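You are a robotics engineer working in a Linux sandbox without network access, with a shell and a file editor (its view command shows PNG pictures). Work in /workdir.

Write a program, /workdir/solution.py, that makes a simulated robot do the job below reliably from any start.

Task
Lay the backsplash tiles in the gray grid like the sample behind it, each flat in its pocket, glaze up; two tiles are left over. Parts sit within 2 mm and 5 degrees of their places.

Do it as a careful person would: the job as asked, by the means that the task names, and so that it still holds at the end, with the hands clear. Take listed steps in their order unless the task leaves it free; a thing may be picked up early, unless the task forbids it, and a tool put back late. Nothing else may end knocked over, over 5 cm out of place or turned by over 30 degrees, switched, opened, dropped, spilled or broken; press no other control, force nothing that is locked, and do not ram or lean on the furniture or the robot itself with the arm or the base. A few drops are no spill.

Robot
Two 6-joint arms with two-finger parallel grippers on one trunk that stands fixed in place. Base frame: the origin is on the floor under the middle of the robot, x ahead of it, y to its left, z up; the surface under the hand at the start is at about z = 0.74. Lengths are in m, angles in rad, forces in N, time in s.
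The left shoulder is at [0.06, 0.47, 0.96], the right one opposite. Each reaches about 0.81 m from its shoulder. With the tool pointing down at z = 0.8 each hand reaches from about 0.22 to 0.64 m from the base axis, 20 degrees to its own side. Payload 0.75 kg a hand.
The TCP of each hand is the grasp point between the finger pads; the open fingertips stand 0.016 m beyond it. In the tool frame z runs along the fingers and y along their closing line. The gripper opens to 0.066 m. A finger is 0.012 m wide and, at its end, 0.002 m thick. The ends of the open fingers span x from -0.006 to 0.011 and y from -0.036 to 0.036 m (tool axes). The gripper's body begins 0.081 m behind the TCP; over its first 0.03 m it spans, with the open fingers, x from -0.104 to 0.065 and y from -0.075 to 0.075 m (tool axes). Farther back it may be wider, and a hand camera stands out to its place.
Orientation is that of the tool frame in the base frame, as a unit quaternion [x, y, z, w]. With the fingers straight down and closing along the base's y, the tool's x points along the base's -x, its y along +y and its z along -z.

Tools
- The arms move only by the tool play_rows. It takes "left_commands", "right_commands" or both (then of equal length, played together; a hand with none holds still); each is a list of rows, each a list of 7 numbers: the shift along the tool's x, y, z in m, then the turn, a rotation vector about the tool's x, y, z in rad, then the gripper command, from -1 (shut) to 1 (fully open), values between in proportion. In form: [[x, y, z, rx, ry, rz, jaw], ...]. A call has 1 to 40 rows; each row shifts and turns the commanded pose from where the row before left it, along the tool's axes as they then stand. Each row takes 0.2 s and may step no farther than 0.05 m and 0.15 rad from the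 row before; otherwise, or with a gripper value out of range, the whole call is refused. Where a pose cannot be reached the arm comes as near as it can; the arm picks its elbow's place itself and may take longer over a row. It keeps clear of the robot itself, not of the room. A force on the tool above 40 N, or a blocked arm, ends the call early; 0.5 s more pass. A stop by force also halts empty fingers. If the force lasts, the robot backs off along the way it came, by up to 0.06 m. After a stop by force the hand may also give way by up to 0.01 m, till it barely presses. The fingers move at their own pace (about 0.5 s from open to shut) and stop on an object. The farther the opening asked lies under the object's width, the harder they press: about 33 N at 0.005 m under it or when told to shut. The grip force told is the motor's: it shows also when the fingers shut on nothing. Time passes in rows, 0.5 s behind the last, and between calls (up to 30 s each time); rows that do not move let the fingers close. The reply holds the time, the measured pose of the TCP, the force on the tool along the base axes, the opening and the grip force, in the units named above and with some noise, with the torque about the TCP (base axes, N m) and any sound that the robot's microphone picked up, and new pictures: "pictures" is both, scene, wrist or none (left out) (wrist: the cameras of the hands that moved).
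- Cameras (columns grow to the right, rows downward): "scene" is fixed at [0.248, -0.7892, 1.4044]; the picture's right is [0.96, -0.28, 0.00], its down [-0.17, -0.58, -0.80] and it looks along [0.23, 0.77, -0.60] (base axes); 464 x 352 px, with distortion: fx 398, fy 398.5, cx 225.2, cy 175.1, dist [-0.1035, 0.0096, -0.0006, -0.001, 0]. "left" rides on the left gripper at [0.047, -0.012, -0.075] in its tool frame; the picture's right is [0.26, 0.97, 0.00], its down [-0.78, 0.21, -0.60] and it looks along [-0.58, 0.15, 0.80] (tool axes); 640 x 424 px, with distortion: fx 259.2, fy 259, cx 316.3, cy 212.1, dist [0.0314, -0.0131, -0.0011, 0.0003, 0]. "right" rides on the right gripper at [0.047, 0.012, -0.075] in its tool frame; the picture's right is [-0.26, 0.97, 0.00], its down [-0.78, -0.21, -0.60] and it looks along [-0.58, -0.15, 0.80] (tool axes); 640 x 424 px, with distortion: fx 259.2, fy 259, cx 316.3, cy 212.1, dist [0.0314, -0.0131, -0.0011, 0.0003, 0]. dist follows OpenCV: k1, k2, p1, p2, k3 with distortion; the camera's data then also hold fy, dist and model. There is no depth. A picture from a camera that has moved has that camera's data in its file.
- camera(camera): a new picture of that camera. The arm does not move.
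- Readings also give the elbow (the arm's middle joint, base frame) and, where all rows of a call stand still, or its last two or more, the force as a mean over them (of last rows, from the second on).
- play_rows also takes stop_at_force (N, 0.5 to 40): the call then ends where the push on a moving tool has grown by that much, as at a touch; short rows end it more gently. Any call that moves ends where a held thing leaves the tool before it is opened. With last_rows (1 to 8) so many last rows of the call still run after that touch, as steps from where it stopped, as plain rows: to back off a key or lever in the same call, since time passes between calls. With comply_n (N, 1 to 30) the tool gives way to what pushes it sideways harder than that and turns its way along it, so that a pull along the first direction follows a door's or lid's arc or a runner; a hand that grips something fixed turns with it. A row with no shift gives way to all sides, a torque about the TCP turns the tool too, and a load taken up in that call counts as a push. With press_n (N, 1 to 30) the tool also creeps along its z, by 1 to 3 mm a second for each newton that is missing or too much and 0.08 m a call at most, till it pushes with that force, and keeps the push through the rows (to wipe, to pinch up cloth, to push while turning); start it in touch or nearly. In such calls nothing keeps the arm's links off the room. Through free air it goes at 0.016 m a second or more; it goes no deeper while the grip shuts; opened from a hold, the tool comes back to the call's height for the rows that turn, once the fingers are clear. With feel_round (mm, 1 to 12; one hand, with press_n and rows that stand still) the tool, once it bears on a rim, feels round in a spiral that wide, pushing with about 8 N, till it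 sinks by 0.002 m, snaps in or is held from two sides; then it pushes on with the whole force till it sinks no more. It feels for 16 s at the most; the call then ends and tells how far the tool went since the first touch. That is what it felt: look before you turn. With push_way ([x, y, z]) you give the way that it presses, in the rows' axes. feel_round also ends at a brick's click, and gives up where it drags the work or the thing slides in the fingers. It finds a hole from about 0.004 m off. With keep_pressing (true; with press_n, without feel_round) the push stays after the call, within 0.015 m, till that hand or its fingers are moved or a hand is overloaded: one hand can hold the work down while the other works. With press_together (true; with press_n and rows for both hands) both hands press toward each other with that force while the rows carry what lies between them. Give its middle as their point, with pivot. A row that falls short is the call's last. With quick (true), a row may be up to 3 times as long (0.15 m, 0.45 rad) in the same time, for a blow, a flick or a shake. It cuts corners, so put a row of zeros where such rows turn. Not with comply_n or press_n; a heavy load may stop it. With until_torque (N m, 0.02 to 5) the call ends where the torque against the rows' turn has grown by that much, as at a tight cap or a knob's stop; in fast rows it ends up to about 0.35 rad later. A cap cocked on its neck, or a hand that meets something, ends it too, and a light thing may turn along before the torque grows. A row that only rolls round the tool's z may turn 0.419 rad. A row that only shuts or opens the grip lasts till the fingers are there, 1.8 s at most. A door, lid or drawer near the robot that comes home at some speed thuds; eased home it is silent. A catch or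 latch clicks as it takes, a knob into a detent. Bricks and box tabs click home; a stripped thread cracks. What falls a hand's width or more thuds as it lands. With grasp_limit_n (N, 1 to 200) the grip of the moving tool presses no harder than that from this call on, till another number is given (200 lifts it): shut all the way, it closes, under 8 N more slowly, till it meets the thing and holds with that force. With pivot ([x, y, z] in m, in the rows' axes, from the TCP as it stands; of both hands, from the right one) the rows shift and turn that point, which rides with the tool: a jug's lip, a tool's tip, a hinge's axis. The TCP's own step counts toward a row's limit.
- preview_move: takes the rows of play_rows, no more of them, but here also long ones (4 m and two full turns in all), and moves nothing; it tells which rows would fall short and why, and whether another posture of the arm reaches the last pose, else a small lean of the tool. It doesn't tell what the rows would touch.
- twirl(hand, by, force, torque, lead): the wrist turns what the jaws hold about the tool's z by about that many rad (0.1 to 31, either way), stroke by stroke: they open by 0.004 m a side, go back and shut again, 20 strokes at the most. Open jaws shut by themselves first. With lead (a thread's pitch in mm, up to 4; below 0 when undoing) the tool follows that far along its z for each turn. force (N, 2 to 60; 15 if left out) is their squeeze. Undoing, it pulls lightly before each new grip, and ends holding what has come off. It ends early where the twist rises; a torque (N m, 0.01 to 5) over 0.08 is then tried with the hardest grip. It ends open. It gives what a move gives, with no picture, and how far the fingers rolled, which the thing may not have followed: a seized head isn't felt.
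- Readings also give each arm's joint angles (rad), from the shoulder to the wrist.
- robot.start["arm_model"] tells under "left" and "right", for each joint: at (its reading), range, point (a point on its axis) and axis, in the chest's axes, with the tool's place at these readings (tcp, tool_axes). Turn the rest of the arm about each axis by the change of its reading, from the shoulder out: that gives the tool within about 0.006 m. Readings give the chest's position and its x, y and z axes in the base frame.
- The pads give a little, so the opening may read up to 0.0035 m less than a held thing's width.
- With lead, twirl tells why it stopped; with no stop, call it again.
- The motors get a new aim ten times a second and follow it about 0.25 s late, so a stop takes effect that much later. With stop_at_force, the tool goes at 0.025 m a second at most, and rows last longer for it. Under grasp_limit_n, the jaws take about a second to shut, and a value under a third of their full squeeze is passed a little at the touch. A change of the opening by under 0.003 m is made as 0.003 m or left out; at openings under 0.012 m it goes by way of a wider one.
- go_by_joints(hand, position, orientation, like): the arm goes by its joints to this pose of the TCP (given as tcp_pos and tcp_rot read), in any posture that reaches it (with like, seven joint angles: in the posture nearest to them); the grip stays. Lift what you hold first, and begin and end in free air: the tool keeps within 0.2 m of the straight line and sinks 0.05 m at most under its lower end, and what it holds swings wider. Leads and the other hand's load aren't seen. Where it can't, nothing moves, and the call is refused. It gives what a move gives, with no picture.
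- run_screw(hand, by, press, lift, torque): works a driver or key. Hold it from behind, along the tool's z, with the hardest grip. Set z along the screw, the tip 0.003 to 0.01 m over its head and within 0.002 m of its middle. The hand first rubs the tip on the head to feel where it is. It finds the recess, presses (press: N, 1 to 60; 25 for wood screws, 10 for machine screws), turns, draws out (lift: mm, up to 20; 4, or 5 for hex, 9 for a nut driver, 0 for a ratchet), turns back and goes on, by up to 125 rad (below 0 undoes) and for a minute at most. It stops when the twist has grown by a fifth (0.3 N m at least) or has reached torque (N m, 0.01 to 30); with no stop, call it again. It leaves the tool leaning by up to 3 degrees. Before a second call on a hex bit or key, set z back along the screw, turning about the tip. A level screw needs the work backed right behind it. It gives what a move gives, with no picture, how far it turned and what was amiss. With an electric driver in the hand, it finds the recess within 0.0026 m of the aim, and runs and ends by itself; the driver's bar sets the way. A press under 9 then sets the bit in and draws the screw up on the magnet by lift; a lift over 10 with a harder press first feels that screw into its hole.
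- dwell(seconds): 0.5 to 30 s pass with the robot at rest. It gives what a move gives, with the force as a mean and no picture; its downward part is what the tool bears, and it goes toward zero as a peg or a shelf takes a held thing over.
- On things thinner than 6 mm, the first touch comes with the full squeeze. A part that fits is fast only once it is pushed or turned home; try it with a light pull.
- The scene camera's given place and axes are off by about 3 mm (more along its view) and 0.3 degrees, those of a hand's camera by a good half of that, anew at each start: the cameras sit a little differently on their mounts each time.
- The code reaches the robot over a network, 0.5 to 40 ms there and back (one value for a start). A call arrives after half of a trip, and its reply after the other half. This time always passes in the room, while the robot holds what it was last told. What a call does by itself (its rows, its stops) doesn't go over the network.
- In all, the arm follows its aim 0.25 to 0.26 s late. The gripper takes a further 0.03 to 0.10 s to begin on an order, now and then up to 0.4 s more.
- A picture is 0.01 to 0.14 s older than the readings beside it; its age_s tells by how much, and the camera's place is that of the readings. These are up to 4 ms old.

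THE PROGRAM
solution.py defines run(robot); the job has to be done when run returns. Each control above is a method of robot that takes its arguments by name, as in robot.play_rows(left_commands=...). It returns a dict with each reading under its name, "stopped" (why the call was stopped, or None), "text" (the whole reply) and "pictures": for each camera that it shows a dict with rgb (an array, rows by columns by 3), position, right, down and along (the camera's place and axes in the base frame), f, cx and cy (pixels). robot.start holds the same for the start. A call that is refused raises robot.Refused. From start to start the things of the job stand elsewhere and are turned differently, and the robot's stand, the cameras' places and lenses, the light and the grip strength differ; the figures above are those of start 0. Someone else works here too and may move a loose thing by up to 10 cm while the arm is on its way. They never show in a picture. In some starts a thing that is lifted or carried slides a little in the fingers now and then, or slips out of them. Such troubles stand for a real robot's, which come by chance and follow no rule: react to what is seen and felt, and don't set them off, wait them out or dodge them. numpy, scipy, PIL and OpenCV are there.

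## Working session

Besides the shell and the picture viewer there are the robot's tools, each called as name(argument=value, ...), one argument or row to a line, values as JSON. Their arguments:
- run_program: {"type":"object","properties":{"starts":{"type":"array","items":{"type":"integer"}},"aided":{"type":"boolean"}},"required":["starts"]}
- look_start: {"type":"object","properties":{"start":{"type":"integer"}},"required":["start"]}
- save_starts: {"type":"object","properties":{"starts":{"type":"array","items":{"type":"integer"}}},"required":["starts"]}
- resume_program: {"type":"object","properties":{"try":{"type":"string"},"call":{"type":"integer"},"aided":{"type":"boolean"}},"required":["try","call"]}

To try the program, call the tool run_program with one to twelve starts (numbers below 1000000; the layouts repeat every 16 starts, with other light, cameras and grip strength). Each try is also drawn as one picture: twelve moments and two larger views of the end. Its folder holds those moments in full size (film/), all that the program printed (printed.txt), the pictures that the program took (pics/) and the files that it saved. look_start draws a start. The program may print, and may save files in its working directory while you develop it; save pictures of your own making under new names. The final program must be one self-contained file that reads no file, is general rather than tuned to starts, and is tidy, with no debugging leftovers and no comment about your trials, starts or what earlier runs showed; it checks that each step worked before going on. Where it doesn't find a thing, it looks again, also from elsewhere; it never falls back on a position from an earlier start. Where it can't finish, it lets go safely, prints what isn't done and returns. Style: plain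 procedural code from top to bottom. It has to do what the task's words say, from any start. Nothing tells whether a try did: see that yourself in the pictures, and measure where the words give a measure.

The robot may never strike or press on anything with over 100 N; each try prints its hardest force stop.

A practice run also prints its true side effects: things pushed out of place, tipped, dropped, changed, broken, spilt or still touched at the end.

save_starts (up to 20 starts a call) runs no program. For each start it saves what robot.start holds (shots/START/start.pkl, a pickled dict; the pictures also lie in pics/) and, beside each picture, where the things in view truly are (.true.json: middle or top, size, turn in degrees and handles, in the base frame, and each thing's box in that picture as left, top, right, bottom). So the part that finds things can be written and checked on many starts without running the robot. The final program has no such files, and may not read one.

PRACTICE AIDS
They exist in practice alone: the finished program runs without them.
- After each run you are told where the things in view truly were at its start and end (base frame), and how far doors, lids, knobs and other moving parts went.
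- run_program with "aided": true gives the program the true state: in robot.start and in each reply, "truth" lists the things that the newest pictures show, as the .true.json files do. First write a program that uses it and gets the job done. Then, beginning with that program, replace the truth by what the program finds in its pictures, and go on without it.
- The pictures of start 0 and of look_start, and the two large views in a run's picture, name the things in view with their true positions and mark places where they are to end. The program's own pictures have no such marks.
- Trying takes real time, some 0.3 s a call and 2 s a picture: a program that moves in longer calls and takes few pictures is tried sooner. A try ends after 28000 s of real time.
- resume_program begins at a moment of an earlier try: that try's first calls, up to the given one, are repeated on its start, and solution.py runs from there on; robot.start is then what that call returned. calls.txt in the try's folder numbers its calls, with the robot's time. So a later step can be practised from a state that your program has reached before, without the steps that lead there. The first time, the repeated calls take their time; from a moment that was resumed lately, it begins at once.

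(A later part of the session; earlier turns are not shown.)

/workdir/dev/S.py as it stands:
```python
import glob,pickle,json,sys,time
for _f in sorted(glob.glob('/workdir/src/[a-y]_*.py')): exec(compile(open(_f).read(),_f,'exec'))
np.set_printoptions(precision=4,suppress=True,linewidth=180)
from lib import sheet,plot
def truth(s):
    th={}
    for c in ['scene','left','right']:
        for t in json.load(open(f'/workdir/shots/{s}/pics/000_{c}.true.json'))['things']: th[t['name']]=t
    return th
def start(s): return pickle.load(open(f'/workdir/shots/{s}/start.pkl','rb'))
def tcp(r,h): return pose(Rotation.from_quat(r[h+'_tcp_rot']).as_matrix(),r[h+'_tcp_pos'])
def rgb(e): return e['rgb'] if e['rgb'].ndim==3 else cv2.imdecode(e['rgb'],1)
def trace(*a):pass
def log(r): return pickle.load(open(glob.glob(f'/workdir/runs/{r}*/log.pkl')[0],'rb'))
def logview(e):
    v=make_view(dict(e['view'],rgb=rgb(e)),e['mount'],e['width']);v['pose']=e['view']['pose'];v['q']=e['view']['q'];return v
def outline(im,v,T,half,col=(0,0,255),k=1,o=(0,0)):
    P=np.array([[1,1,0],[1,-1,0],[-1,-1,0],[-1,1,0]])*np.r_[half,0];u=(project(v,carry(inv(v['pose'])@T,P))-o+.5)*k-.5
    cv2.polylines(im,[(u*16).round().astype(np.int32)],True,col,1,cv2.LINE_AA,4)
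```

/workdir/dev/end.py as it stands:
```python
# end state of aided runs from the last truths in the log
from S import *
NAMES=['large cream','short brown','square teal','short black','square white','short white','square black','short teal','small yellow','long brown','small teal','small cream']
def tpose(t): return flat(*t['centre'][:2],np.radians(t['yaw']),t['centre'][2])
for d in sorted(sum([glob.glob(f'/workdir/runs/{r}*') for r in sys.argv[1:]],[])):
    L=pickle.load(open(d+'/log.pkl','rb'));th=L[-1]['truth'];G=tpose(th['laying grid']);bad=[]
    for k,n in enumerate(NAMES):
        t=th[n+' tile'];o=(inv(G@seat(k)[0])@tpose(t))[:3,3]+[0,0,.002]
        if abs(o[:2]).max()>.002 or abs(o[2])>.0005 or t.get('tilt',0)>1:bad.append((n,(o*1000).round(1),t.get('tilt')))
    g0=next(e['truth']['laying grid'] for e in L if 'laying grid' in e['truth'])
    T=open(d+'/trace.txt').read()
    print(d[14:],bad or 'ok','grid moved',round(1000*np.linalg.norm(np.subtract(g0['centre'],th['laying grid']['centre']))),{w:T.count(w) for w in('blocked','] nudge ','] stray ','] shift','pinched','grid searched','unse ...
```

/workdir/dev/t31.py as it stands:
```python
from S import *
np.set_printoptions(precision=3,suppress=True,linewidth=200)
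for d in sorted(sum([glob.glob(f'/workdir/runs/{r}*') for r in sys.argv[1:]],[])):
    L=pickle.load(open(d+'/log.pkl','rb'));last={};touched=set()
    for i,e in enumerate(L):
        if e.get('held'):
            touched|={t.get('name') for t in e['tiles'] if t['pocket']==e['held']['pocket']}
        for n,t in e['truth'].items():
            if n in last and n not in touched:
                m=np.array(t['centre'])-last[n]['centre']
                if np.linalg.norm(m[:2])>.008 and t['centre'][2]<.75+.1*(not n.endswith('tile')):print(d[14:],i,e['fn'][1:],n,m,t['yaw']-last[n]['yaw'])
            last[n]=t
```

```bash
cd /workdir; for d in runs/025*; do echo $d; grep -h "pinched\|pulled\|drawn\|EXCEPTION" $d/trace.txt; done; cd dev; python end.py 025; python t31.py 025
```

```text
runs/025_start52
[88 p24] pinched 0.0019 [-0.14  0.44 -1.01 -7.19  1.57 -1.08] [-0.04 -0.02 -0.22] right [ 0.04 -0.06]
[89 p24] pulled 0.0019 [ -39.65  -14.93 -210.65]
[90 p24] pulled 0.0019 [ -39.71  -15.17 -217.9 ]
[96 p25] drawn [ -36.23  -14.61 -195.77] [ -36.23  -14.61 -195.77]
runs/025_start64
[88 p24] pinched 0.002 [-2.58  0.74 -1.07  5.58  4.19 -0.3 ] [-0.04 -0.02  0.  ] right [ 0.01 -0.06]
[89 p24] pulled 0.002 [-35.44 -18.03  -5.29]
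[90 p24] pulled 0.002 [-37.18 -17.99  -5.48]
[96 p25] drawn [-33.55 -17.63  -8.97] [-33.55 -17.63  -8.97]
runs/025_start68
[88 p24] pinched 0.002 [-0.41  0.8  -1.92 -2.98  0.5  -3.43] [-0.04 -0.02 -0.22] right [ 0.04 -0.06]
[89 p24] pulled 0.002 [ -38.42  -13.94 -218.16]
[90 p24] pulled 0.002 [ -39.62  -14.9  -217.93]
[96 p25] drawn [ -35.86  -13.42 -184.25] [ -35.86  -13.42 -184.25]
runs/025_start71
[89 p25] pinched 0.0019 [ 1.55 -0.25 -2.77 -7.9  -8.88  1.26] [-0.04  0.    0.22] left [-0.04 -0.06]
[90 p25] pulled 0.0019 [-35.65   4.56 227.9 ]
[91 p25] pulled 0.0019 [-39.64   3.29 224.88]
[96 p26] drawn [-39.28   3.84 229.65] [-39.28   3.84 229.65]
runs/025_start74
[82 p22] pinched 0.0021 [ 1.12 -0.01 -1.59  2.81 -8.58  5.12] [-0.04  0.    0.22] right [-0.11  0.04]
[83 p22] pulled 0.0021 [-32.87  -8.2  200.44]
[84 p22] pulled 0.0021 [-43.03   0.17 220.54]
[89 p23] drawn [-43.5   -3.87 195.77] [-43.5   -3.87 195.77]
runs/025_start78
[107 p30] pinched 0.0018 [ 0.83 -0.17 -3.27  4.65  3.64 -0.02] [-0.06 -0.03  0.  ] right [ 0.06 -0.04]
[108 p30] pulled 0.002 [-63.44 -28.65  -6.56]
[109 p30] pulled 0.002 [-63.52 -28.53  -5.13]
[116 p31] drawn [-60.5  -34.43 -56.42] [-60.5  -34.43 -56.42]
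runs/025_start90
[83 p22] pinched 0.002 [-0.1   0.4  -1.45  0.13  0.82  1.51] [-0.04  0.    0.22] right [-0.11  0.04]
[84 p22] pulled 0.002 [-32.64  -8.05 196.57]
[85 p22] pulled 0.002 [-40.24  -1.49 212.36]
[90 p23] drawn [-40.26  -4.46 200.58] [-40.26  -4.46 200.58]
runs/025_start94
[92 p25] pinched 0.002 [ 0.75  1.01 -4.85  2.03  9.12 -4.44] [-0.02 -0.02  0.  ] right [ 0.04 -0.06]
[93 p25] pulled 0.002 [-25.41 -18.09   7.05]
[94 p25] pulled 0.002 [-25.36 -22.56   1.8 ]
[99 p26] drawn [-20.49 -22.13  22.37] [-20.49 -22.13  22.37]
025_start52 ok grid moved 38 {'blocked': 4, 'pinched': 1, 'unsettled': 2}
025_start64 ok grid moved 34 {'blocked': 5, '] shift': 1, 'pinched': 1, 'unsettled': 5}
025_start68 ok grid moved 33 {'blocked': 1, 'pinched': 1}
025_start71 ok grid moved 5 {'blocked': 7, 'pinched': 1, 'grid searched': 1, 'unsettled': 4}
025_start74 ok grid moved 42 {'blocked': 2, '] stray ': 1, '] shift': 1, 'pinched': 1, 'grid searched': 1, 'unsettled': 3}
025_start78 ok grid moved 33 {'blocked': 5, '] shift': 1, 'pinched': 1, 'grid searched': 1, 'unsettled': 3}
025_start90 ok grid moved 39 {'blocked': 2, '] shift': 1, 'pinched': 1, 'unsettled': 8}
025_start94 [('short black', array([-0.3,  0.8, -0. ]), 180)] grid moved 26 {'blocked': 4, '] stray ': 1, '] shift': 1, 'pinched': 1, 'unsettled': 7}
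025_start52 24 ['look_at', 'seek_grid'] laying grid [-0.036 -0.015  0.   ] -11.0
025_start52 50 ['take', 'advance'] short brown tile [-0.023 -0.054  0.   ] 4.0
025_start64 24 ['look_at', 'seek_grid'] laying grid [-0.033 -0.018  0.   ] -1.0
025_start64 136 ['near_views', 'find_near'] long brown tile [-0.061 -0.009  0.   ] -45.0
025_start68 24 ['look_at', 'seek_grid'] laying grid [-0.036 -0.014  0.   ] -10.0
025_start71 22 ['slide_grid', 'draw_grid_near'] laying grid [ 0.03  -0.008  0.   ] 0.0
025_start71 25 ['look_at', 'seek_grid'] laying grid [-0.039  0.004  0.   ] 13.0
025_start74 22 ['look_at', 'seek_grid'] laying grid [-0.044 -0.003  0.   ] 11.0
025_start74 23 ['sight_tile', 'take'] short teal tile [-0.056  0.011  0.   ] 0.0
025_start74 128 ['near_views', 'find_near'] long brown tile [-0.069 -0.023  0.   ] -21.0
025_start78 25 ['slide_grid', 'draw_grid_near'] laying grid [0.047 0.002 0.   ] 3.0
025_start78 30 ['look_at', 'seek_grid'] laying grid [-0.06  -0.035  0.   ] -3.0
025_start78 150 ['near_views', 'find_near'] long brown tile [-0.064 -0.016  0.   ] -44.0
025_start90 22 ['look_at', 'seek_grid'] laying grid [-0.04  -0.004  0.   ] 12.0
025_start90 33 ['sight_tile', 'take'] square white tile [-0.055 -0.024  0.   ] -2.0
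025_start90 117 ['near_views', 'find_near'] long brown tile [-0.065 -0.019  0.   ] -22.0
025_start94 25 ['look_at', 'seek_grid'] laying grid [-0.021 -0.022  0.   ] 2.0
025_start94 112 ['near_views', 'find_near'] short black tile [0.038 0.057 0.   ] 4.0
025_start94 158 ['near_views', 'find_near'] long brown tile [-0.066 -0.013  0.   ] -45.0
```

```bash
cd /workdir; cat dev/end.py; grep -n "short black" runs/025_start94/trace.txt; python - <<'E'
import pickle
L=pickle.load(open('/workdir/runs/025_start94/log.pkl','rb'))
last=None
for i,e in enumerate(L):
    t=e['truth'].get('short black tile')
    if t!=last: print(i,e['fn'],t)
    last=t
E
```

```text
# end state of aided runs from the last truths in the log
from S import *
NAMES=['large cream','short brown','square teal','short black','square white','short white','square black','short teal','small yellow','long brown','small teal','small cream']
def tpose(t): return flat(*t['centre'][:2],np.radians(t['yaw']),t['centre'][2])
for d in sorted(sum([glob.glob(f'/workdir/runs/{r}*') for r in sys.argv[1:]],[])):
    L=pickle.load(open(d+'/log.pkl','rb'));th=L[-1]['truth'];G=tpose(th['laying grid']);bad=[]
    for k,n in enumerate(NAMES):
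        t=th[n+' tile'];o=(inv(G@seat(k)[0])@tpose(t))[:3,3]+[0,0,.002]
        if abs(o[:2]).max()>.002 or abs(o[2])>.0005 or t.get('tilt',0)>1:bad.append((n,(o*1000).round(1),t.get('tilt')))
    g0=next(e['truth']['laying grid'] for e in L if 'laying grid' in e['truth'])
    T=open(d+'/trace.txt').read()
    print(d[14:],bad or 'ok','grid moved',round(1000*np.linalg.norm(np.subtract(g0['centre'],th['laying grid']['centre']))),{w:T.count(w) for w in('blocked','] nudge ','] stray ','] shift','pinched','grid searched','unsettled','EXCEPTION') if w in T})
55:[77 p24] match 3 [-0.25 -0.03 -0.3 ] [-0.21 -0.04 -0.2 ] 0.11 [ 0.62 -0.33] short black tile
438:[644 p110] ===== short black tile False ('right', array([0.01, 0.03]), 0, (0.2), (1.4), True)
472:[690 p121] ===== short black tile False ('right', array([0.01, 0.03]), 0, (0.2), (1.9), True)
0 ['first_sight', 'survey', 'attempt'] {'name': 'short black tile', 'centre': [0.615, -0.327, 0.746], 'size': [0.053, 0.025, 0.012], 'yaw': -97.0, 'tilt': 0, 'foot_top_z': [0.74, 0.752]}
112 ['look_from', 'near_views', 'find_near'] {'name': 'short black tile', 'centre': [0.653, -0.27, 0.746], 'size': [0.053, 0.025, 0.012], 'yaw': -93.0, 'tilt': 180, 'foot_top_z': [0.74, 0.752]}
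123 ['sight_pocket', 'hover', 'lower'] {'name': 'short black tile', 'centre': [0.613, -0.101, 0.774], 'size': [0.053, 0.025, 0.012], 'yaw': -80.0, 'tilt': 179, 'foot_top_z': [0.768, 0.78]}
124 ['sight_pocket', 'lower', 'lay'] {'name': 'short black tile', 'centre': [0.615, -0.099, 0.764], 'size': [0.053, 0.025, 0.012], 'yaw': -80.0, 'tilt': 180, 'foot_top_z': [0.758, 0.77]}
125 ['sight_pocket', 'lower', 'lay'] {'name': 'short black tile', 'centre': [0.616, -0.101, 0.76], 'size': [0.053, 0.025, 0.012], 'yaw': -79.0, 'tilt': 179, 'foot_top_z': [0.753, 0.766]}
126 ['look_from', 'near_views', 'check'] {'name': 'short black tile', 'centre': [0.616, -0.1, 0.758], 'size': [0.053, 0.025, 0.012], 'yaw': -79.0, 'tilt': 180, 'foot_top_z': [0.752, 0.764]}
150 ['look_from', 'near_views', 'check'] {'name': 'short black tile', 'centre': [0.616, -0.099, 0.758], 'size': [0.053, 0.025, 0.012], 'yaw': -79.0, 'tilt': 180, 'foot_top_z': [0.752, 0.764]}
165 ['look_from', 'near_views', 'check'] {'name': 'short black tile', 'centre': [0.617, -0.098, 0.758], 'size': [0.053, 0.025, 0.012], 'yaw': -79.0, 'tilt': 180, 'foot_top_z': [0.752, 0.764]}
```

View /workdir/runs/025_start94/film.png

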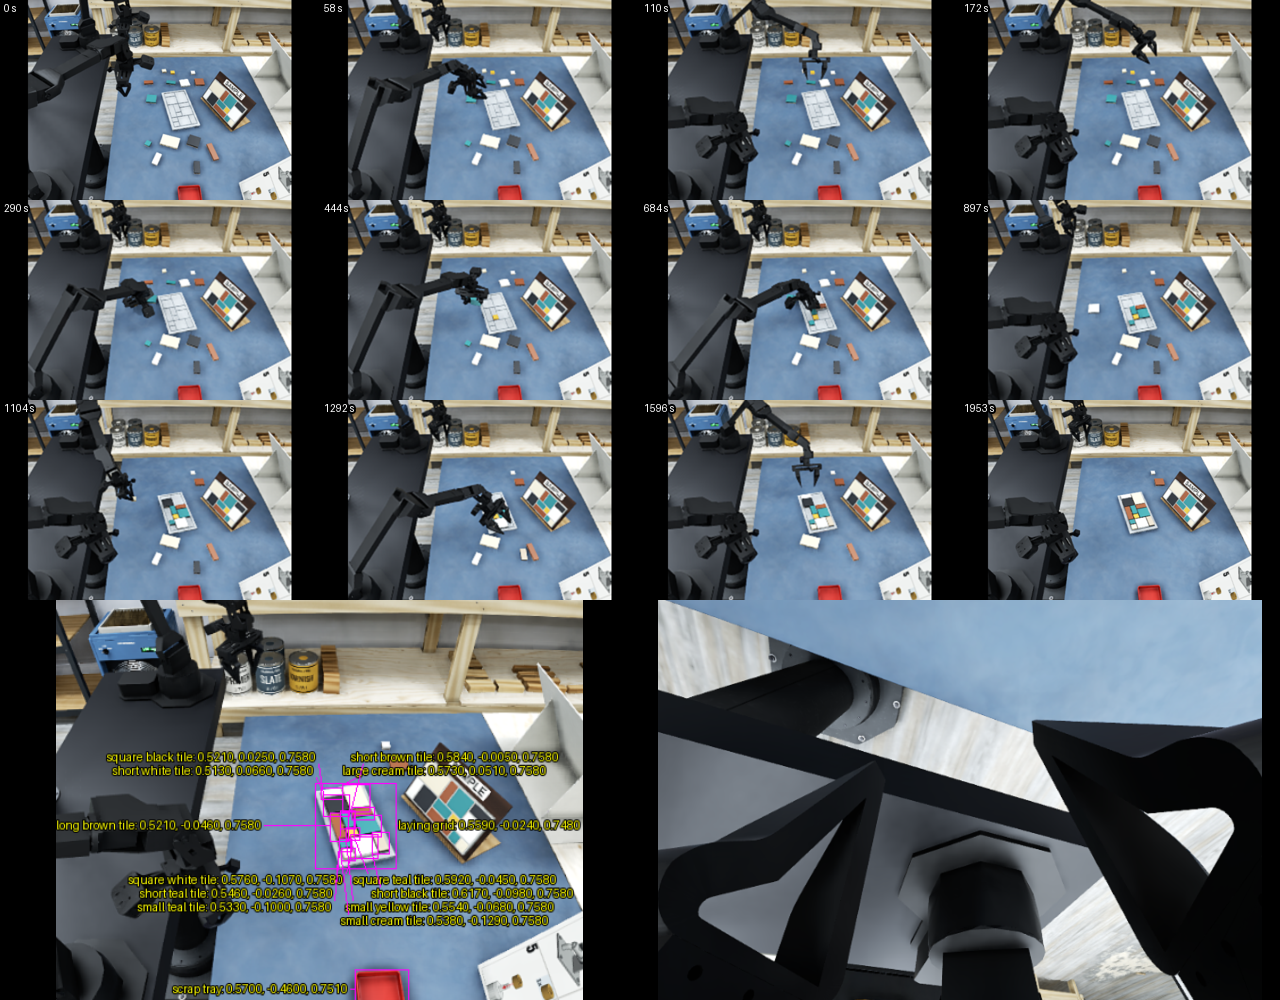

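```bash
cd /workdir; sed -n 436,500p runs/025_start94/trace.txt | cut -c1-220; sed -n 260,531p src/b_vision.py
```

```text
[644 p110] near right [ 0.12 -0.72] True
[644 p110] seat 4 3 0.97 [0.87 1.   1.   1.  ] 1.0 [1. 1. 1. 1.] [0.66 0.27 0.67 1.18 6.71 1.6 ] 0.05 ('TRUE', array([ 0.5, -0.1, -0. ]), (0.0), 0)
[644 p110] ===== short black tile False ('right', array([0.01, 0.03]), 0, (0.2), (1.4), True)
[644 p110] travel 0 0 28
[648 p111] first True 0.97 [1.   0.86 1.   1.  ] [ 0.11 -0.5  -0.02 -0.26  0.27 -1.49]
[650 p112] second 0.87 [0.8  0.93 0.9  0.86] [ 0.15 -0.56  0.2  -0.76 -0.34 -0.61]
[652 p112] settled 1 [ 0.44  0.65 -0.56 -5.54  4.73 -4.18]
[653 p112] down 0.014 [ 1.61  1.66  2.76 -1.5  -5.21 -1.3 ]
[655 p112] shut 0.0517 20.8 [ 2.18  1.96  2.78  3.51 -7.25 -4.31]
[655 p112] travel 0 0 7
[660 p112] travel 0 0 3
[663 p113] near right [-0.22 -0.14] True
[663 p113] travel 0 0 7
[666 p114] near right [-0.56  0.19] True
[666 p114] travel 0 0 2
[669 p115] near right [-0.35  0.07] True
[669 p115] seat 3 3 0.38 [0.1 0.3 0.  0.1] 0.71 [0.29 0.3  0.14 0.4 ] [ 4.93 -2.63  0.48 89.54 62.67 13.76] 0.42 ('TRUE', array([173.6,   4.7, -12. ]), (-14.0), 180)
[669 p115] stray? 1.0 [1.   0.93 0.38 0.7 ] 0.51 [ 257.73   48.45    0.7    -8.75  -38.32 2912.61]
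[669 p115] stray? 1.0 [1.   0.93 0.38 0.7 ] 0.51 [ 257.69   48.42    0.78   -9.82  -40.49 2912.66]
[669 p115] stray? 0.97 [1.   0.93 0.38 0.63] 0.51 [ 257.65   48.39    0.86  -11.14  -43.08 2912.41]
[669 p115] stray? 0.97 [1.   0.93 0.38 0.63] 0.51 [ 257.57   48.33    1.04  -14.74  -49.52 2912.16]
[669 p115] stray? 0.97 [1.   0.93 0.38 0.63] 0.51 [ 257.57   48.33    1.03  -15.    -49.36 2911.82]
[669 p115] stray? 0.34 [0.   0.   0.14 1.  ] 0.3 [  93.39  -77.53    5.89   25.47  857.24 3020.69]
[669 p115] stray? 0.38 [0.   0.1  0.24 1.  ] 0.31 [  96.88  -79.29    1.97   65.    369.11 3111.45]
[669 p115] stray? 0.48 [0.86 0.3  0.33 0.43] 0.51 [  110.66   -40.09    18.68   449.71   -76.58 -3079.19]
[669 p115] stray? 0.49 [0.9  0.43 0.   0.53] 0.45 [  98.72  -54.9    12.23   48.46   33.17 1569.08]
[669 p115] stray? 0.84 [0.19 0.5  0.33 0.33] 0.42 [  90.53   39.03   13.42 -244.45 -213.05 3088.92]
[669 p115] stray? 0.49 [0.9  0.43 0.   0.53] 0.45 [  98.65  -54.89   12.09   54.66   29.03 1566.18]
[669 p115] stray? 0.52 [0.86 0.4  0.33 0.43] 0.5 [  109.94   -40.31    17.03   452.61   -91.03 -3074.01]
[669 p115] stray False ('TRUE', array([257.6,  46.7,  -0. ]), -244, 180)
[669 p115] travel 0 0 26
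[673 p116] travel 0 0 7
[676 p117] travel 0 0 5
[679 p118] travel 0 0 29
[683 p119] travel 0 0 26
[687 p120] travel 0 0 5
[690 p121] ===== short black tile False ('right', array([0.01, 0.03]), 0, (0.2), (1.9), True)
[690 p121] travel 0 0 38
[695 p122] first True 1.0 [1. 1. 1. 1.] [ 2.42 -0.91  2.89 -0.82  1.55 -2.08]
[697 p123] second 1.0 [1. 1. 1. 1.] [ 1.47  0.17  0.3   2.16  3.06 -1.8 ]
[700 p123] settled 2 [ 0.59 -0.73 -0.68  1.62  3.94  4.13]
[702 p123] down 0.014 [ 0.66 -1.03  2.06  3.04  1.93 -1.82]
[704 p123] shut 0.0517 20.9 [-0.02 -1.53  1.65  0.14  3.75 -6.63]
[704 p123] travel 0 0 4
[707 p124] held 1.0 [1.   0.14 1.   0.14] [ 0.18 -0.06  0.88  0.58 -0.62 -0.8 ]
[707 p124] grid 26 233 0.94 0.89 [-0.08 -0.1   0.28  0.06  2.2  -1.61]
[709 p124] settled 1 [0.08 0.7  0.12 0.55 5.52 2.97]
[712 p124] settled 2 [-0.69 -0.85  0.12 -1.35 -0.61  0.81]
[713 p125] held 1.0 [1.   0.14 1.   0.14] [ 0.11 -0.09  1.   -0.49 -0.02 -1.59]
[713 p125] grid 12 220 0.94 0.86 [ 0.29  0.17 -0.06 -1.04 -0.37  1.41]
[715 p125] settled 2 [ 0.11 -0.19 -1.16  3.58 -2.46  2.15]
[715 p125] over 0 0.0018 [-0.86 -0.69 -8.66  3.58 -2.46  2.15] [0.25 0.13] [ 0.64  1.08  0.8  -0.24  0.87 -2.53] ('TRUE', array([-1.3,  1. ,  7. ]), (-1.0), 180)
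[721 p125] blocked [-0.58  0.69 -3.52 13.33 -7.65  2.66] 0.7 ('TRUE', array([ 0.5, -0.4,  2. ]), (0.0), 179)
[722 p126] held 1.0 [1.   0.14 1.   0.14] [ 0.09  0.02  0.96 -0.06 -0.05 -2.12]
[722 p126] grid 12 199 0.95 0.81 [-0.21  0.33  0.03  0.17  0.29 -1.23]
[722 p126] seen 0.7 3.4 ('TRUE', array([0.7, 0.6, 2. ]), (0.0), 179)
[724 p126] released 1 0.0547 ('TRUE', array([ 0.5, -0.4,  1. ]), (0.0), 180)
[725 p126] travel 0 0 3
[728 p127] grid 26 324 0.96 0.91 [-0.61  0.58 -0.17  0.13  2.24  2.74]
[728 p127] near right [-0.22 -0.14] True
[728 p127] travel 0 0 6
[731 p128] grid 26 237 0.92 0.88 [-0.62  0.26  0.22  0.77 -1.43 -2.46]
[731 p128] near right [-0.73  0.05] True
[731 p128] travel 0 0 2
[734 p129] grid 26 275 0.95 0.92 [ 0.45  0.13  0.07 -1.06  1.83 -0.66]
    return sample(view["colour"], pixel), (sample(view["free"], pixel) > 5) & (seen[..., 2] > 0.02)


def search_grid(view, T, span, turns, count, shades, cell=0.0025):
    """The likeliest poses of the grid within span of T, turned by one of the turns.

    shades tells how pale the filled pockets are."""
    X, Y = np.meshgrid(np.arange(-0.14, 0.14, cell / 4), np.arange(-0.085, 0.085, cell / 4))
    pattern = ((abs(X) < BOARD[0]) & (abs(Y) < BOARD[1])).astype(np.float32)
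    for point, way in zip(RIB_POINTS, RIB_WAYS):
        pattern[(abs(X - point[0]) < 0.0015 + way[0] * 0.0042) & (abs(Y - point[1]) < 0.0015 + way[1] * 0.0042)] = 0.3
    for k, shade in shades.items():
        middle, half = seat(k)
        pattern[(abs(X - middle[0, 3]) < half[0]) & (abs(Y - middle[1, 3]) < half[1])] = shade
    pattern = cv2.GaussianBlur(cv2.resize(pattern, None, fx=0.25, fy=0.25, interpolation=cv2.INTER_AREA), (0, 0), 1)
    pattern -= pattern.mean()
    ones, found = np.ones_like(pattern), []

    def match(a, b):
        return cv2.matchTemplate(a, b, cv2.TM_CCORR)

    for turn in turns:
        frame = T @ pose(rz(turn))
        colour, shown = from_above(view, frame, np.arange(-0.14 - span, 0.14 + span, cell),
                                   np.arange(-0.085 - span, 0.085 + span, cell))
        shown = shown.astype(np.float32)
        image = shown * cv2.GaussianBlur(colour.min(2) * shown / 255, (0, 0), 1) / (cv2.GaussianBlur(shown, (0, 0), 1) + 1e-6)
        n, light, model = match(shown, ones) + 1, match(image, ones), match(shown, pattern)
        scatter = (np.maximum(match(image ** 2, ones) - light ** 2 / n, 0.01)
                   * np.maximum(match(shown, pattern ** 2) - model ** 2 / n, 0.01))
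        score = (match(image, pattern) - light * model / n) / np.sqrt(scatter) * (n / pattern.size) ** 0.25
        row, column = np.unravel_index(score.argmax(), score.shape)
        found.append((score.max(), frame @ pose(p=(column * cell - span, row * cell - span, 0))))
    return [T for _, T in sorted(found, key=lambda entry: -entry[0])[:count]]


# ---------------------------------------------------------------- seeing tiles
INSET = 0.0005          # the glaze ends this far inside a tile's sides
ROUNDING = 0.001        # of its edges
SHAPES = [(1, 1), (2, 1), (2, 2), (3, 1), (3, 2)]


def hues(colour):
    """Blue against red, and green against both: these stay the same in light and shade."""
    r, g, b = np.moveaxis(np.log(colour + 8), -1, 0)
    return np.stack([b - r, 2 * g - r - b], -1)


def looks(colour, table):
    """Hues and brightness beside the table's in the same picture: alike for all cameras."""
    return np.concatenate([hues(colour) - hues(table), 0.6 * np.log((colour.mean(-1, keepdims=True) + 8) / (table.mean() + 8))], -1)


def tile_edges(eye, half):
    """The outline of a tile's top as seen from eye: points, directions, outward normals, sides."""
    points, along, outward, sides = [], [], [], []
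    for side, out in enumerate(SIDES):
        way = np.cross(out, [0, 0, 1.0])
        length, reach = abs(way[:2]) @ half - 0.003, abs(out[:2]) @ half - INSET - ROUNDING
        parts = np.linspace(-length, length, int(6 + 200 * length))[:, None]
        rim = min(np.arctan2(eye[2], reach - eye @ out), 1.2)
        points.append(out * (reach + ROUNDING * np.sin(rim)) + parts * way + [0, 0, ROUNDING * (np.cos(rim) - 1)])
        along.append(0 * parts + way)
        outward.append(0 * parts + out)
        sides += [side] * len(parts)
    return np.vstack(points), np.vstack(along), np.vstack(outward), np.array(sides)


def glaze_edges(view, T, half, reach, others=()):
    """Where the glaze of a tile at T in the camera's frame ends, round its outline.

    Besides the twist, the outline may swell: it seems wider or narrower by the glaze and the light."""
    points, along, outward, sides = tile_edges(inv(T)[:3, 3], half)
    seen, pixel, tangent, normal = edges_in_picture(view, T, points, along, outward)
    ok = (sample(view["free"], pixel) > 4) & (seen[:, 2] > 0.02) & ~hidden(np.zeros(3), seen, others)
    if not ok.any():
        return np.zeros((0, 7)), np.zeros((0, int(4 * reach) + 1)), sides[ok]
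    profile = profiles(view["vivid"], pixel[ok], tangent[ok], normal[ok], reach + 3)
    slope = np.linalg.norm(profile[:, 8:-4] - profile[:, 4:-8], axis=2)
    strayed = np.maximum.accumulate(np.linalg.norm(profile - profile[:, :2].mean(1, keepdims=True), axis=2), 1)
    J = pixel_shifts(view, T, points[ok], normal[ok])
    return (np.c_[J, (J[:, :3] * outward[ok]).sum(1)], slope / 26 / (1 + (strayed[:, 2:-10] / 35) ** 2), sides[ok])


def fit_tile(views, T, half, spread, reaches=(3, 2, 2), search=None, others=()):
    """A tile's pose in the room from one or more views, with the share of each side that is seen where it should be."""
    last = {}

    def measure(T, reach):
        parts = [glaze_edges(view, inv(view["pose"]) @ T, half, reach,
                             [(inv(view["pose"]) @ place, size) for place, size in others]) for view in views]
        J, response, last["sides"] = [np.concatenate(part) for part in zip(*parts)]
        return J, response, np.ones(len(J))

    fit = fit_edges(measure, T, [*spread, 0.00012], reaches, search)
    fit["sides"] = np.zeros(4)
    if fit["count"]:
        full = np.bincount(tile_edges(np.ones(3), half)[3])
        fit["sides"] = np.bincount(last["sides"][fit["agree"]], minlength=4) / full / len(views)
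    return fit


def glaze_colour(view, T, half):
    """The middle colour of a tile's top, or None where too little of it is seen."""
    X, Y = np.meshgrid(*[np.linspace(-0.7 * size, 0.7 * size, 7) for size in half])
    pixel = project(view, carry(inv(view["pose"]) @ T, np.stack([X, Y, 0 * X], -1)))
    shown = sample(view["free"], pixel) > 3
    return np.median(sample(view["colour"], pixel)[shown], 0) if shown.sum() > 12 else None


def side_tint(view, T, half, table):
    """The hues of the glaze on a tile's sides, summed by their widths in pixels, and that sum of widths.

    Pale glazes differ there even where their tops are washed out."""
    eye, total = (inv(T) @ view["pose"])[:3, 3], np.zeros(3)
    for out in SIDES:
        way = np.cross(out, [0, 0, 1.0])
        middle = out * (abs(out[:2]) @ half) - [0, 0, 0.004]
        width = 0.006 * view["f"] * ((eye - middle) @ out) / ((eye - middle) ** 2).sum()
        pixel = project(view, carry(inv(view["pose"]) @ T, middle + np.linspace(-0.6, 0.6, 11)[:, None] * way * (abs(way[:2]) @ half)))
        if width > 1.4 and (sample(view["free"], pixel) > 3).all():
            total += width * np.r_[hues(np.median(sample(view["colour"], pixel), 0)) - hues(table), 1]
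    return total


def table_colour(view):
    """The table's colour in this picture: the commonest of its bluish hues."""
    colour = cv2.blur(view["colour"], (5, 5))[::4, ::4][view["free"][::4, ::4] > 5]
    colour = colour[(colour.mean(1) > 50) & (colour[:, 2] > 1.15 * colour[:, 0]) & (colour[:, 2] > 1.05 * colour[:, 1])]
    return np.median(colour[colour.mean(1) >= np.median(colour.mean(1))], 0) if len(colour) > 50 else None


def patches(view, table, cell=0.001):
    """Patches on the table that have about a tile's size: their poses and half sizes.

    Those of a hue far from the table's come first. Black glaze mirrors the room and differs from it least."""
    eye, unlike, whole = view["pose"][:3, 3], 9, True
    span = min(0.38, 2 * (eye[2] - TABLE))
    xs, ys = [np.arange(max(at - span, low), at + span, cell) for at, low in zip(eye + 0.05 * view["pose"][:3, 2], (0.15, -1))]
    for z in (TABLE + 0.001, FLOOR):
        colour, shown = from_above(view, inv(view["pose"]) @ pose(p=(0, 0, z)), xs, ys)
        unlike, whole = np.minimum(unlike, np.linalg.norm(hues(cv2.blur(colour, (3, 3))) - hues(table), axis=2)), whole & shown
    found = []
    for least in (0.24, 0.17, 0.12, 0.08):
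        solid = cv2.morphologyEx(np.uint8((unlike > least) & whole), cv2.MORPH_OPEN, np.ones((7, 7)))
        for outline in cv2.findContours(solid, cv2.RETR_LIST, cv2.CHAIN_APPROX_NONE)[0]:
            (column, row), sizes, angle = cv2.minAreaRect(outline)
            yaw = np.radians(angle + 90 * (sizes[1] > sizes[0]))
            sizes = np.sort(sizes)[::-1] * cell
            half = min(map(half_size, SHAPES), key=lambda half: abs(2 * half - sizes).max())
            if abs(2 * half - sizes).max() < 0.011:
                found.append((flat(xs[0] + column * cell, ys[0] + row * cell, yaw, FLOOR), half))
    return found


def overlap(a, b):
    """Whether the middle of one of two tiles lies on the other."""
    return any((abs(inv(one["pose"]) @ other["pose"])[:2, 3] < one["half"] + 0.006).all() for one, other in ((a, b), (b, a)))


def loose_tiles(view):
    """Tiles that lie free on the table and show all four sides."""
    table, found = table_colour(view), []
    for T, half in [] if table is None else patches(view, table):
        if any(overlap(dict(pose=T, half=half), tile) for tile in found):
            continue
        fit = fit_tile([view], T, half, [0.003, 0.003, 0.002, 0.005, 0.005, 0.1], (4, 3, 2, 2))
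        colour = glaze_colour(view, fit["pose"], half)
        if fit["sides"].min() > 0.35 and fit["share"] > 0.7 and colour is not None and np.linalg.norm(looks(colour, table)) > 0.15:
            found.append(dict(pose=on_table(fit["pose"], FLOOR), half=half, looks=looks(colour, table),
                              tint=side_tint(view, fit["pose"], half, table), shade=colour.min() / 255,
                              weight=fit["share"] / ((T[:3, 3] - view["pose"][:3, 3]) ** 2).sum()))
    return found


def off_colour(views, T, tile):
    """How unlike the tile's glaze the top of a tile at T looks, in the view where it does least."""
    seen = [(glaze_colour(view, T, tile["half"]), table_colour(view)) for view in views]
    return min((np.linalg.norm(looks(colour, table) - tile["looks"]) for colour, table in seen
                if colour is not None and table is not None), default=9)


def likely_places(views, tile, spot, count, cell=0.0015):
    """Where round a spot the views show a patch with the tile's colour and outline, at any height that it may lie at."""
    steps, found = np.arange(-0.12, 0.12, cell), []
    a, b = (tile["half"] / cell).round().astype(int)
    views = [(view, table_colour(view)) for view in views]
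    for z in FLOOR + np.arange(0, 0.025, 0.006):
        for yaw in np.arange(0, np.pi / (1 + (a == b)), np.pi / 24):
            frame, total = flat(*spot[:2], yaw, z), 0
            for view, table in views:
                colour, shown = from_above(view, inv(view["pose"]) @ frame, steps, steps)
                like = 0.5 if table is None else np.exp(-((looks(colour, table) - tile["looks"]) ** 2).sum(2) / 0.25)
                slopes = [np.minimum(np.linalg.norm(cv2.Sobel(colour, cv2.CV_32F, *way), axis=2) / 160, 1) for way in ((1, 0), (0, 1))]
                total = total + shown * np.array(np.broadcast_arrays(1, like, slopes[0] - slopes[1], slopes[1] - slopes[0]))
            like, upright, level = np.float32(total[1:] / (total[0] + 0.3))
            inside = cv2.blur(like * (1 - abs(upright)), (2 * a - 5, 2 * b - 5))
            upright = cv2.blur(cv2.dilate(np.maximum(upright, 0), np.ones((1, 3))), (1, 2 * b - 3))
            level = cv2.blur(cv2.dilate(np.maximum(level, 0), np.ones((3, 1))), (2 * a - 3, 1))
            sides = np.array([np.roll(upright, a, 1), np.roll(upright, -a, 1), np.roll(level, b, 0), np.roll(level, -b, 0)])
            score = inside * (sides.mean(0) + sides.min(0))
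            rows, columns = np.nonzero((score == cv2.dilate(score, np.ones((9, 9)))) & (score > 0.08))
            found += [(score[row, column], frame @ pose(p=(steps[column], steps[row], 0))) for row, column in zip(rows, columns)]
    places = []
    for _, T in sorted(found, key=lambda entry: -entry[0]):
        if len(places) < count and sum(np.linalg.norm(T[:2, 3] - other[:2, 3]) < 0.01 for other in places) < 3:
            places.append(T)
    return places


# ---------------------------------------------------------------- seeing the sample
def mosaic_of(stand):
    return stand @ pose(rx(SAMPLE_SLOPE), (0, 0, SAMPLE_MIDDLE))


def search_sample(view, guess):
    """The likeliest places of the sample's stand: the picture is even within each tile of the mosaic, and differs between them."""
    columns, rows = [part.ravel() for part in np.meshgrid(np.arange(0.27, 8, 0.5), np.arange(0.27, 4, 0.5))]
    member = np.eye(len(POCKETS), dtype=np.float32)[cell_owners()[columns.astype(int) + 1, rows.astype(int) + 1]]
    points = np.stack([columns - 4, 2 - rows, 0 * rows], 1) * PITCH
    across = 0.005 * np.cross(RIB_WAYS, [0, 0, 1.0])
    pairs = np.unique([owners_at(RIB_POINTS + across), owners_at(RIB_POINTS - across)], axis=1)
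    pairs = pairs[:, pairs.min(0) >= 0]
    image, eye = cv2.blur(view["colour"], (3, 3)), inv(view["pose"])

    def best_near(place, spans, cell, turn, count):
        X, Y = [part.ravel() for part in np.meshgrid(*[at + np.arange(-span, span + 1e-6, cell) for at, span in zip(place, spans[:2])])]
        shifts, found = np.stack([X, Y, 0 * X], 1) @ eye[:3, :3].T, []
        for yaw in place[2] + np.arange(-spans[2], spans[2] + 1e-6, turn):
            pixel = project(view, (carry(eye @ mosaic_of(flat(0, 0, yaw, TABLE)), points) + shifts[:, None]).astype(np.float32))
            shown = (sample(view["free"], pixel) > 3).astype(np.float32)
            colour, size = sample(image, pixel).transpose(2, 0, 1) * shown, shown @ member
            mean = colour @ member / (size + 1e-3)
            within = ((colour ** 2 @ member / (size + 1e-3) - mean ** 2).sum(0) * size).sum(1) / (size.sum(1) + 1e-3)
            between = np.minimum(((mean[..., pairs[0]] - mean[..., pairs[1]]) ** 2).sum(0), 8000) * (size[:, pairs].min(1) > 1)
            score = between.mean(1) / (within + 1500)
            found += [(score[n], X[n], Y[n], yaw) for n in np.argsort(-score)[:count]]
        return [entry[1:] for entry in sorted(found, reverse=True)[:count]]

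    places = best_near((0.72, 0, -np.pi / 2), (0.2, 0.26, 0.78), 0.01, 0.13, 3) + [(*guess[:2, 3], yaw_of(guess))]
    return [flat(*best_near(place, (0.012, 0.012, 0.12), 0.002, 0.03, 1)[0], TABLE) for place in places]


def fit_sample(view, stand):
    """The mosaic's pose in the room, from its tiles' outlines."""
    def measure(T, reach):
        parts = []
        for k in range(len(POCKETS)):
            middle = raised(seat(k)[0], -THICK)
            J, response, _ = glaze_edges(view, inv(view["pose"]) @ T @ middle, seat(k)[1] + INSET, reach)
            J[:, 3:6] += np.cross(middle[:3, 3], J[:, :3])
            parts.append((J, response, np.ones(len(J))))
        return [np.concatenate(part) for part in zip(*parts)]

    return dict(fit_edges(measure, mosaic_of(stand), [0.003, 0.003, 0.003, 0.03, 0.03, 0.02, 0.0005], (4, 3, 2, 2)), stand=stand)


def find_sample(view, guess):
    """The best fit of the sample, or None where the view doesn't show it."""
    fit = max((fit_sample(view, stand) for stand in search_sample(view, guess)), key=lambda fit: fit["count"] * fit["share"])
    return fit if fit["count"] > 220 and fit["share"] > 0.66 else None


def sample_colours(view, mosaic):
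    """The sample's tiles that this view shows well clear of the fingers, by pocket: their looks, and whether they are washed out."""
    table, found = table_colour(view), {}
    for k in range(len(POCKETS)):
        middle, half = seat(k)
        colour = glaze_colour(dict(view, free=view["free"] - 6), mosaic @ raised(middle, -THICK), half * 0.8)
        if colour is not None and table is not None:
            found[k] = looks(colour, table), colour.min() > 240
    return found
```

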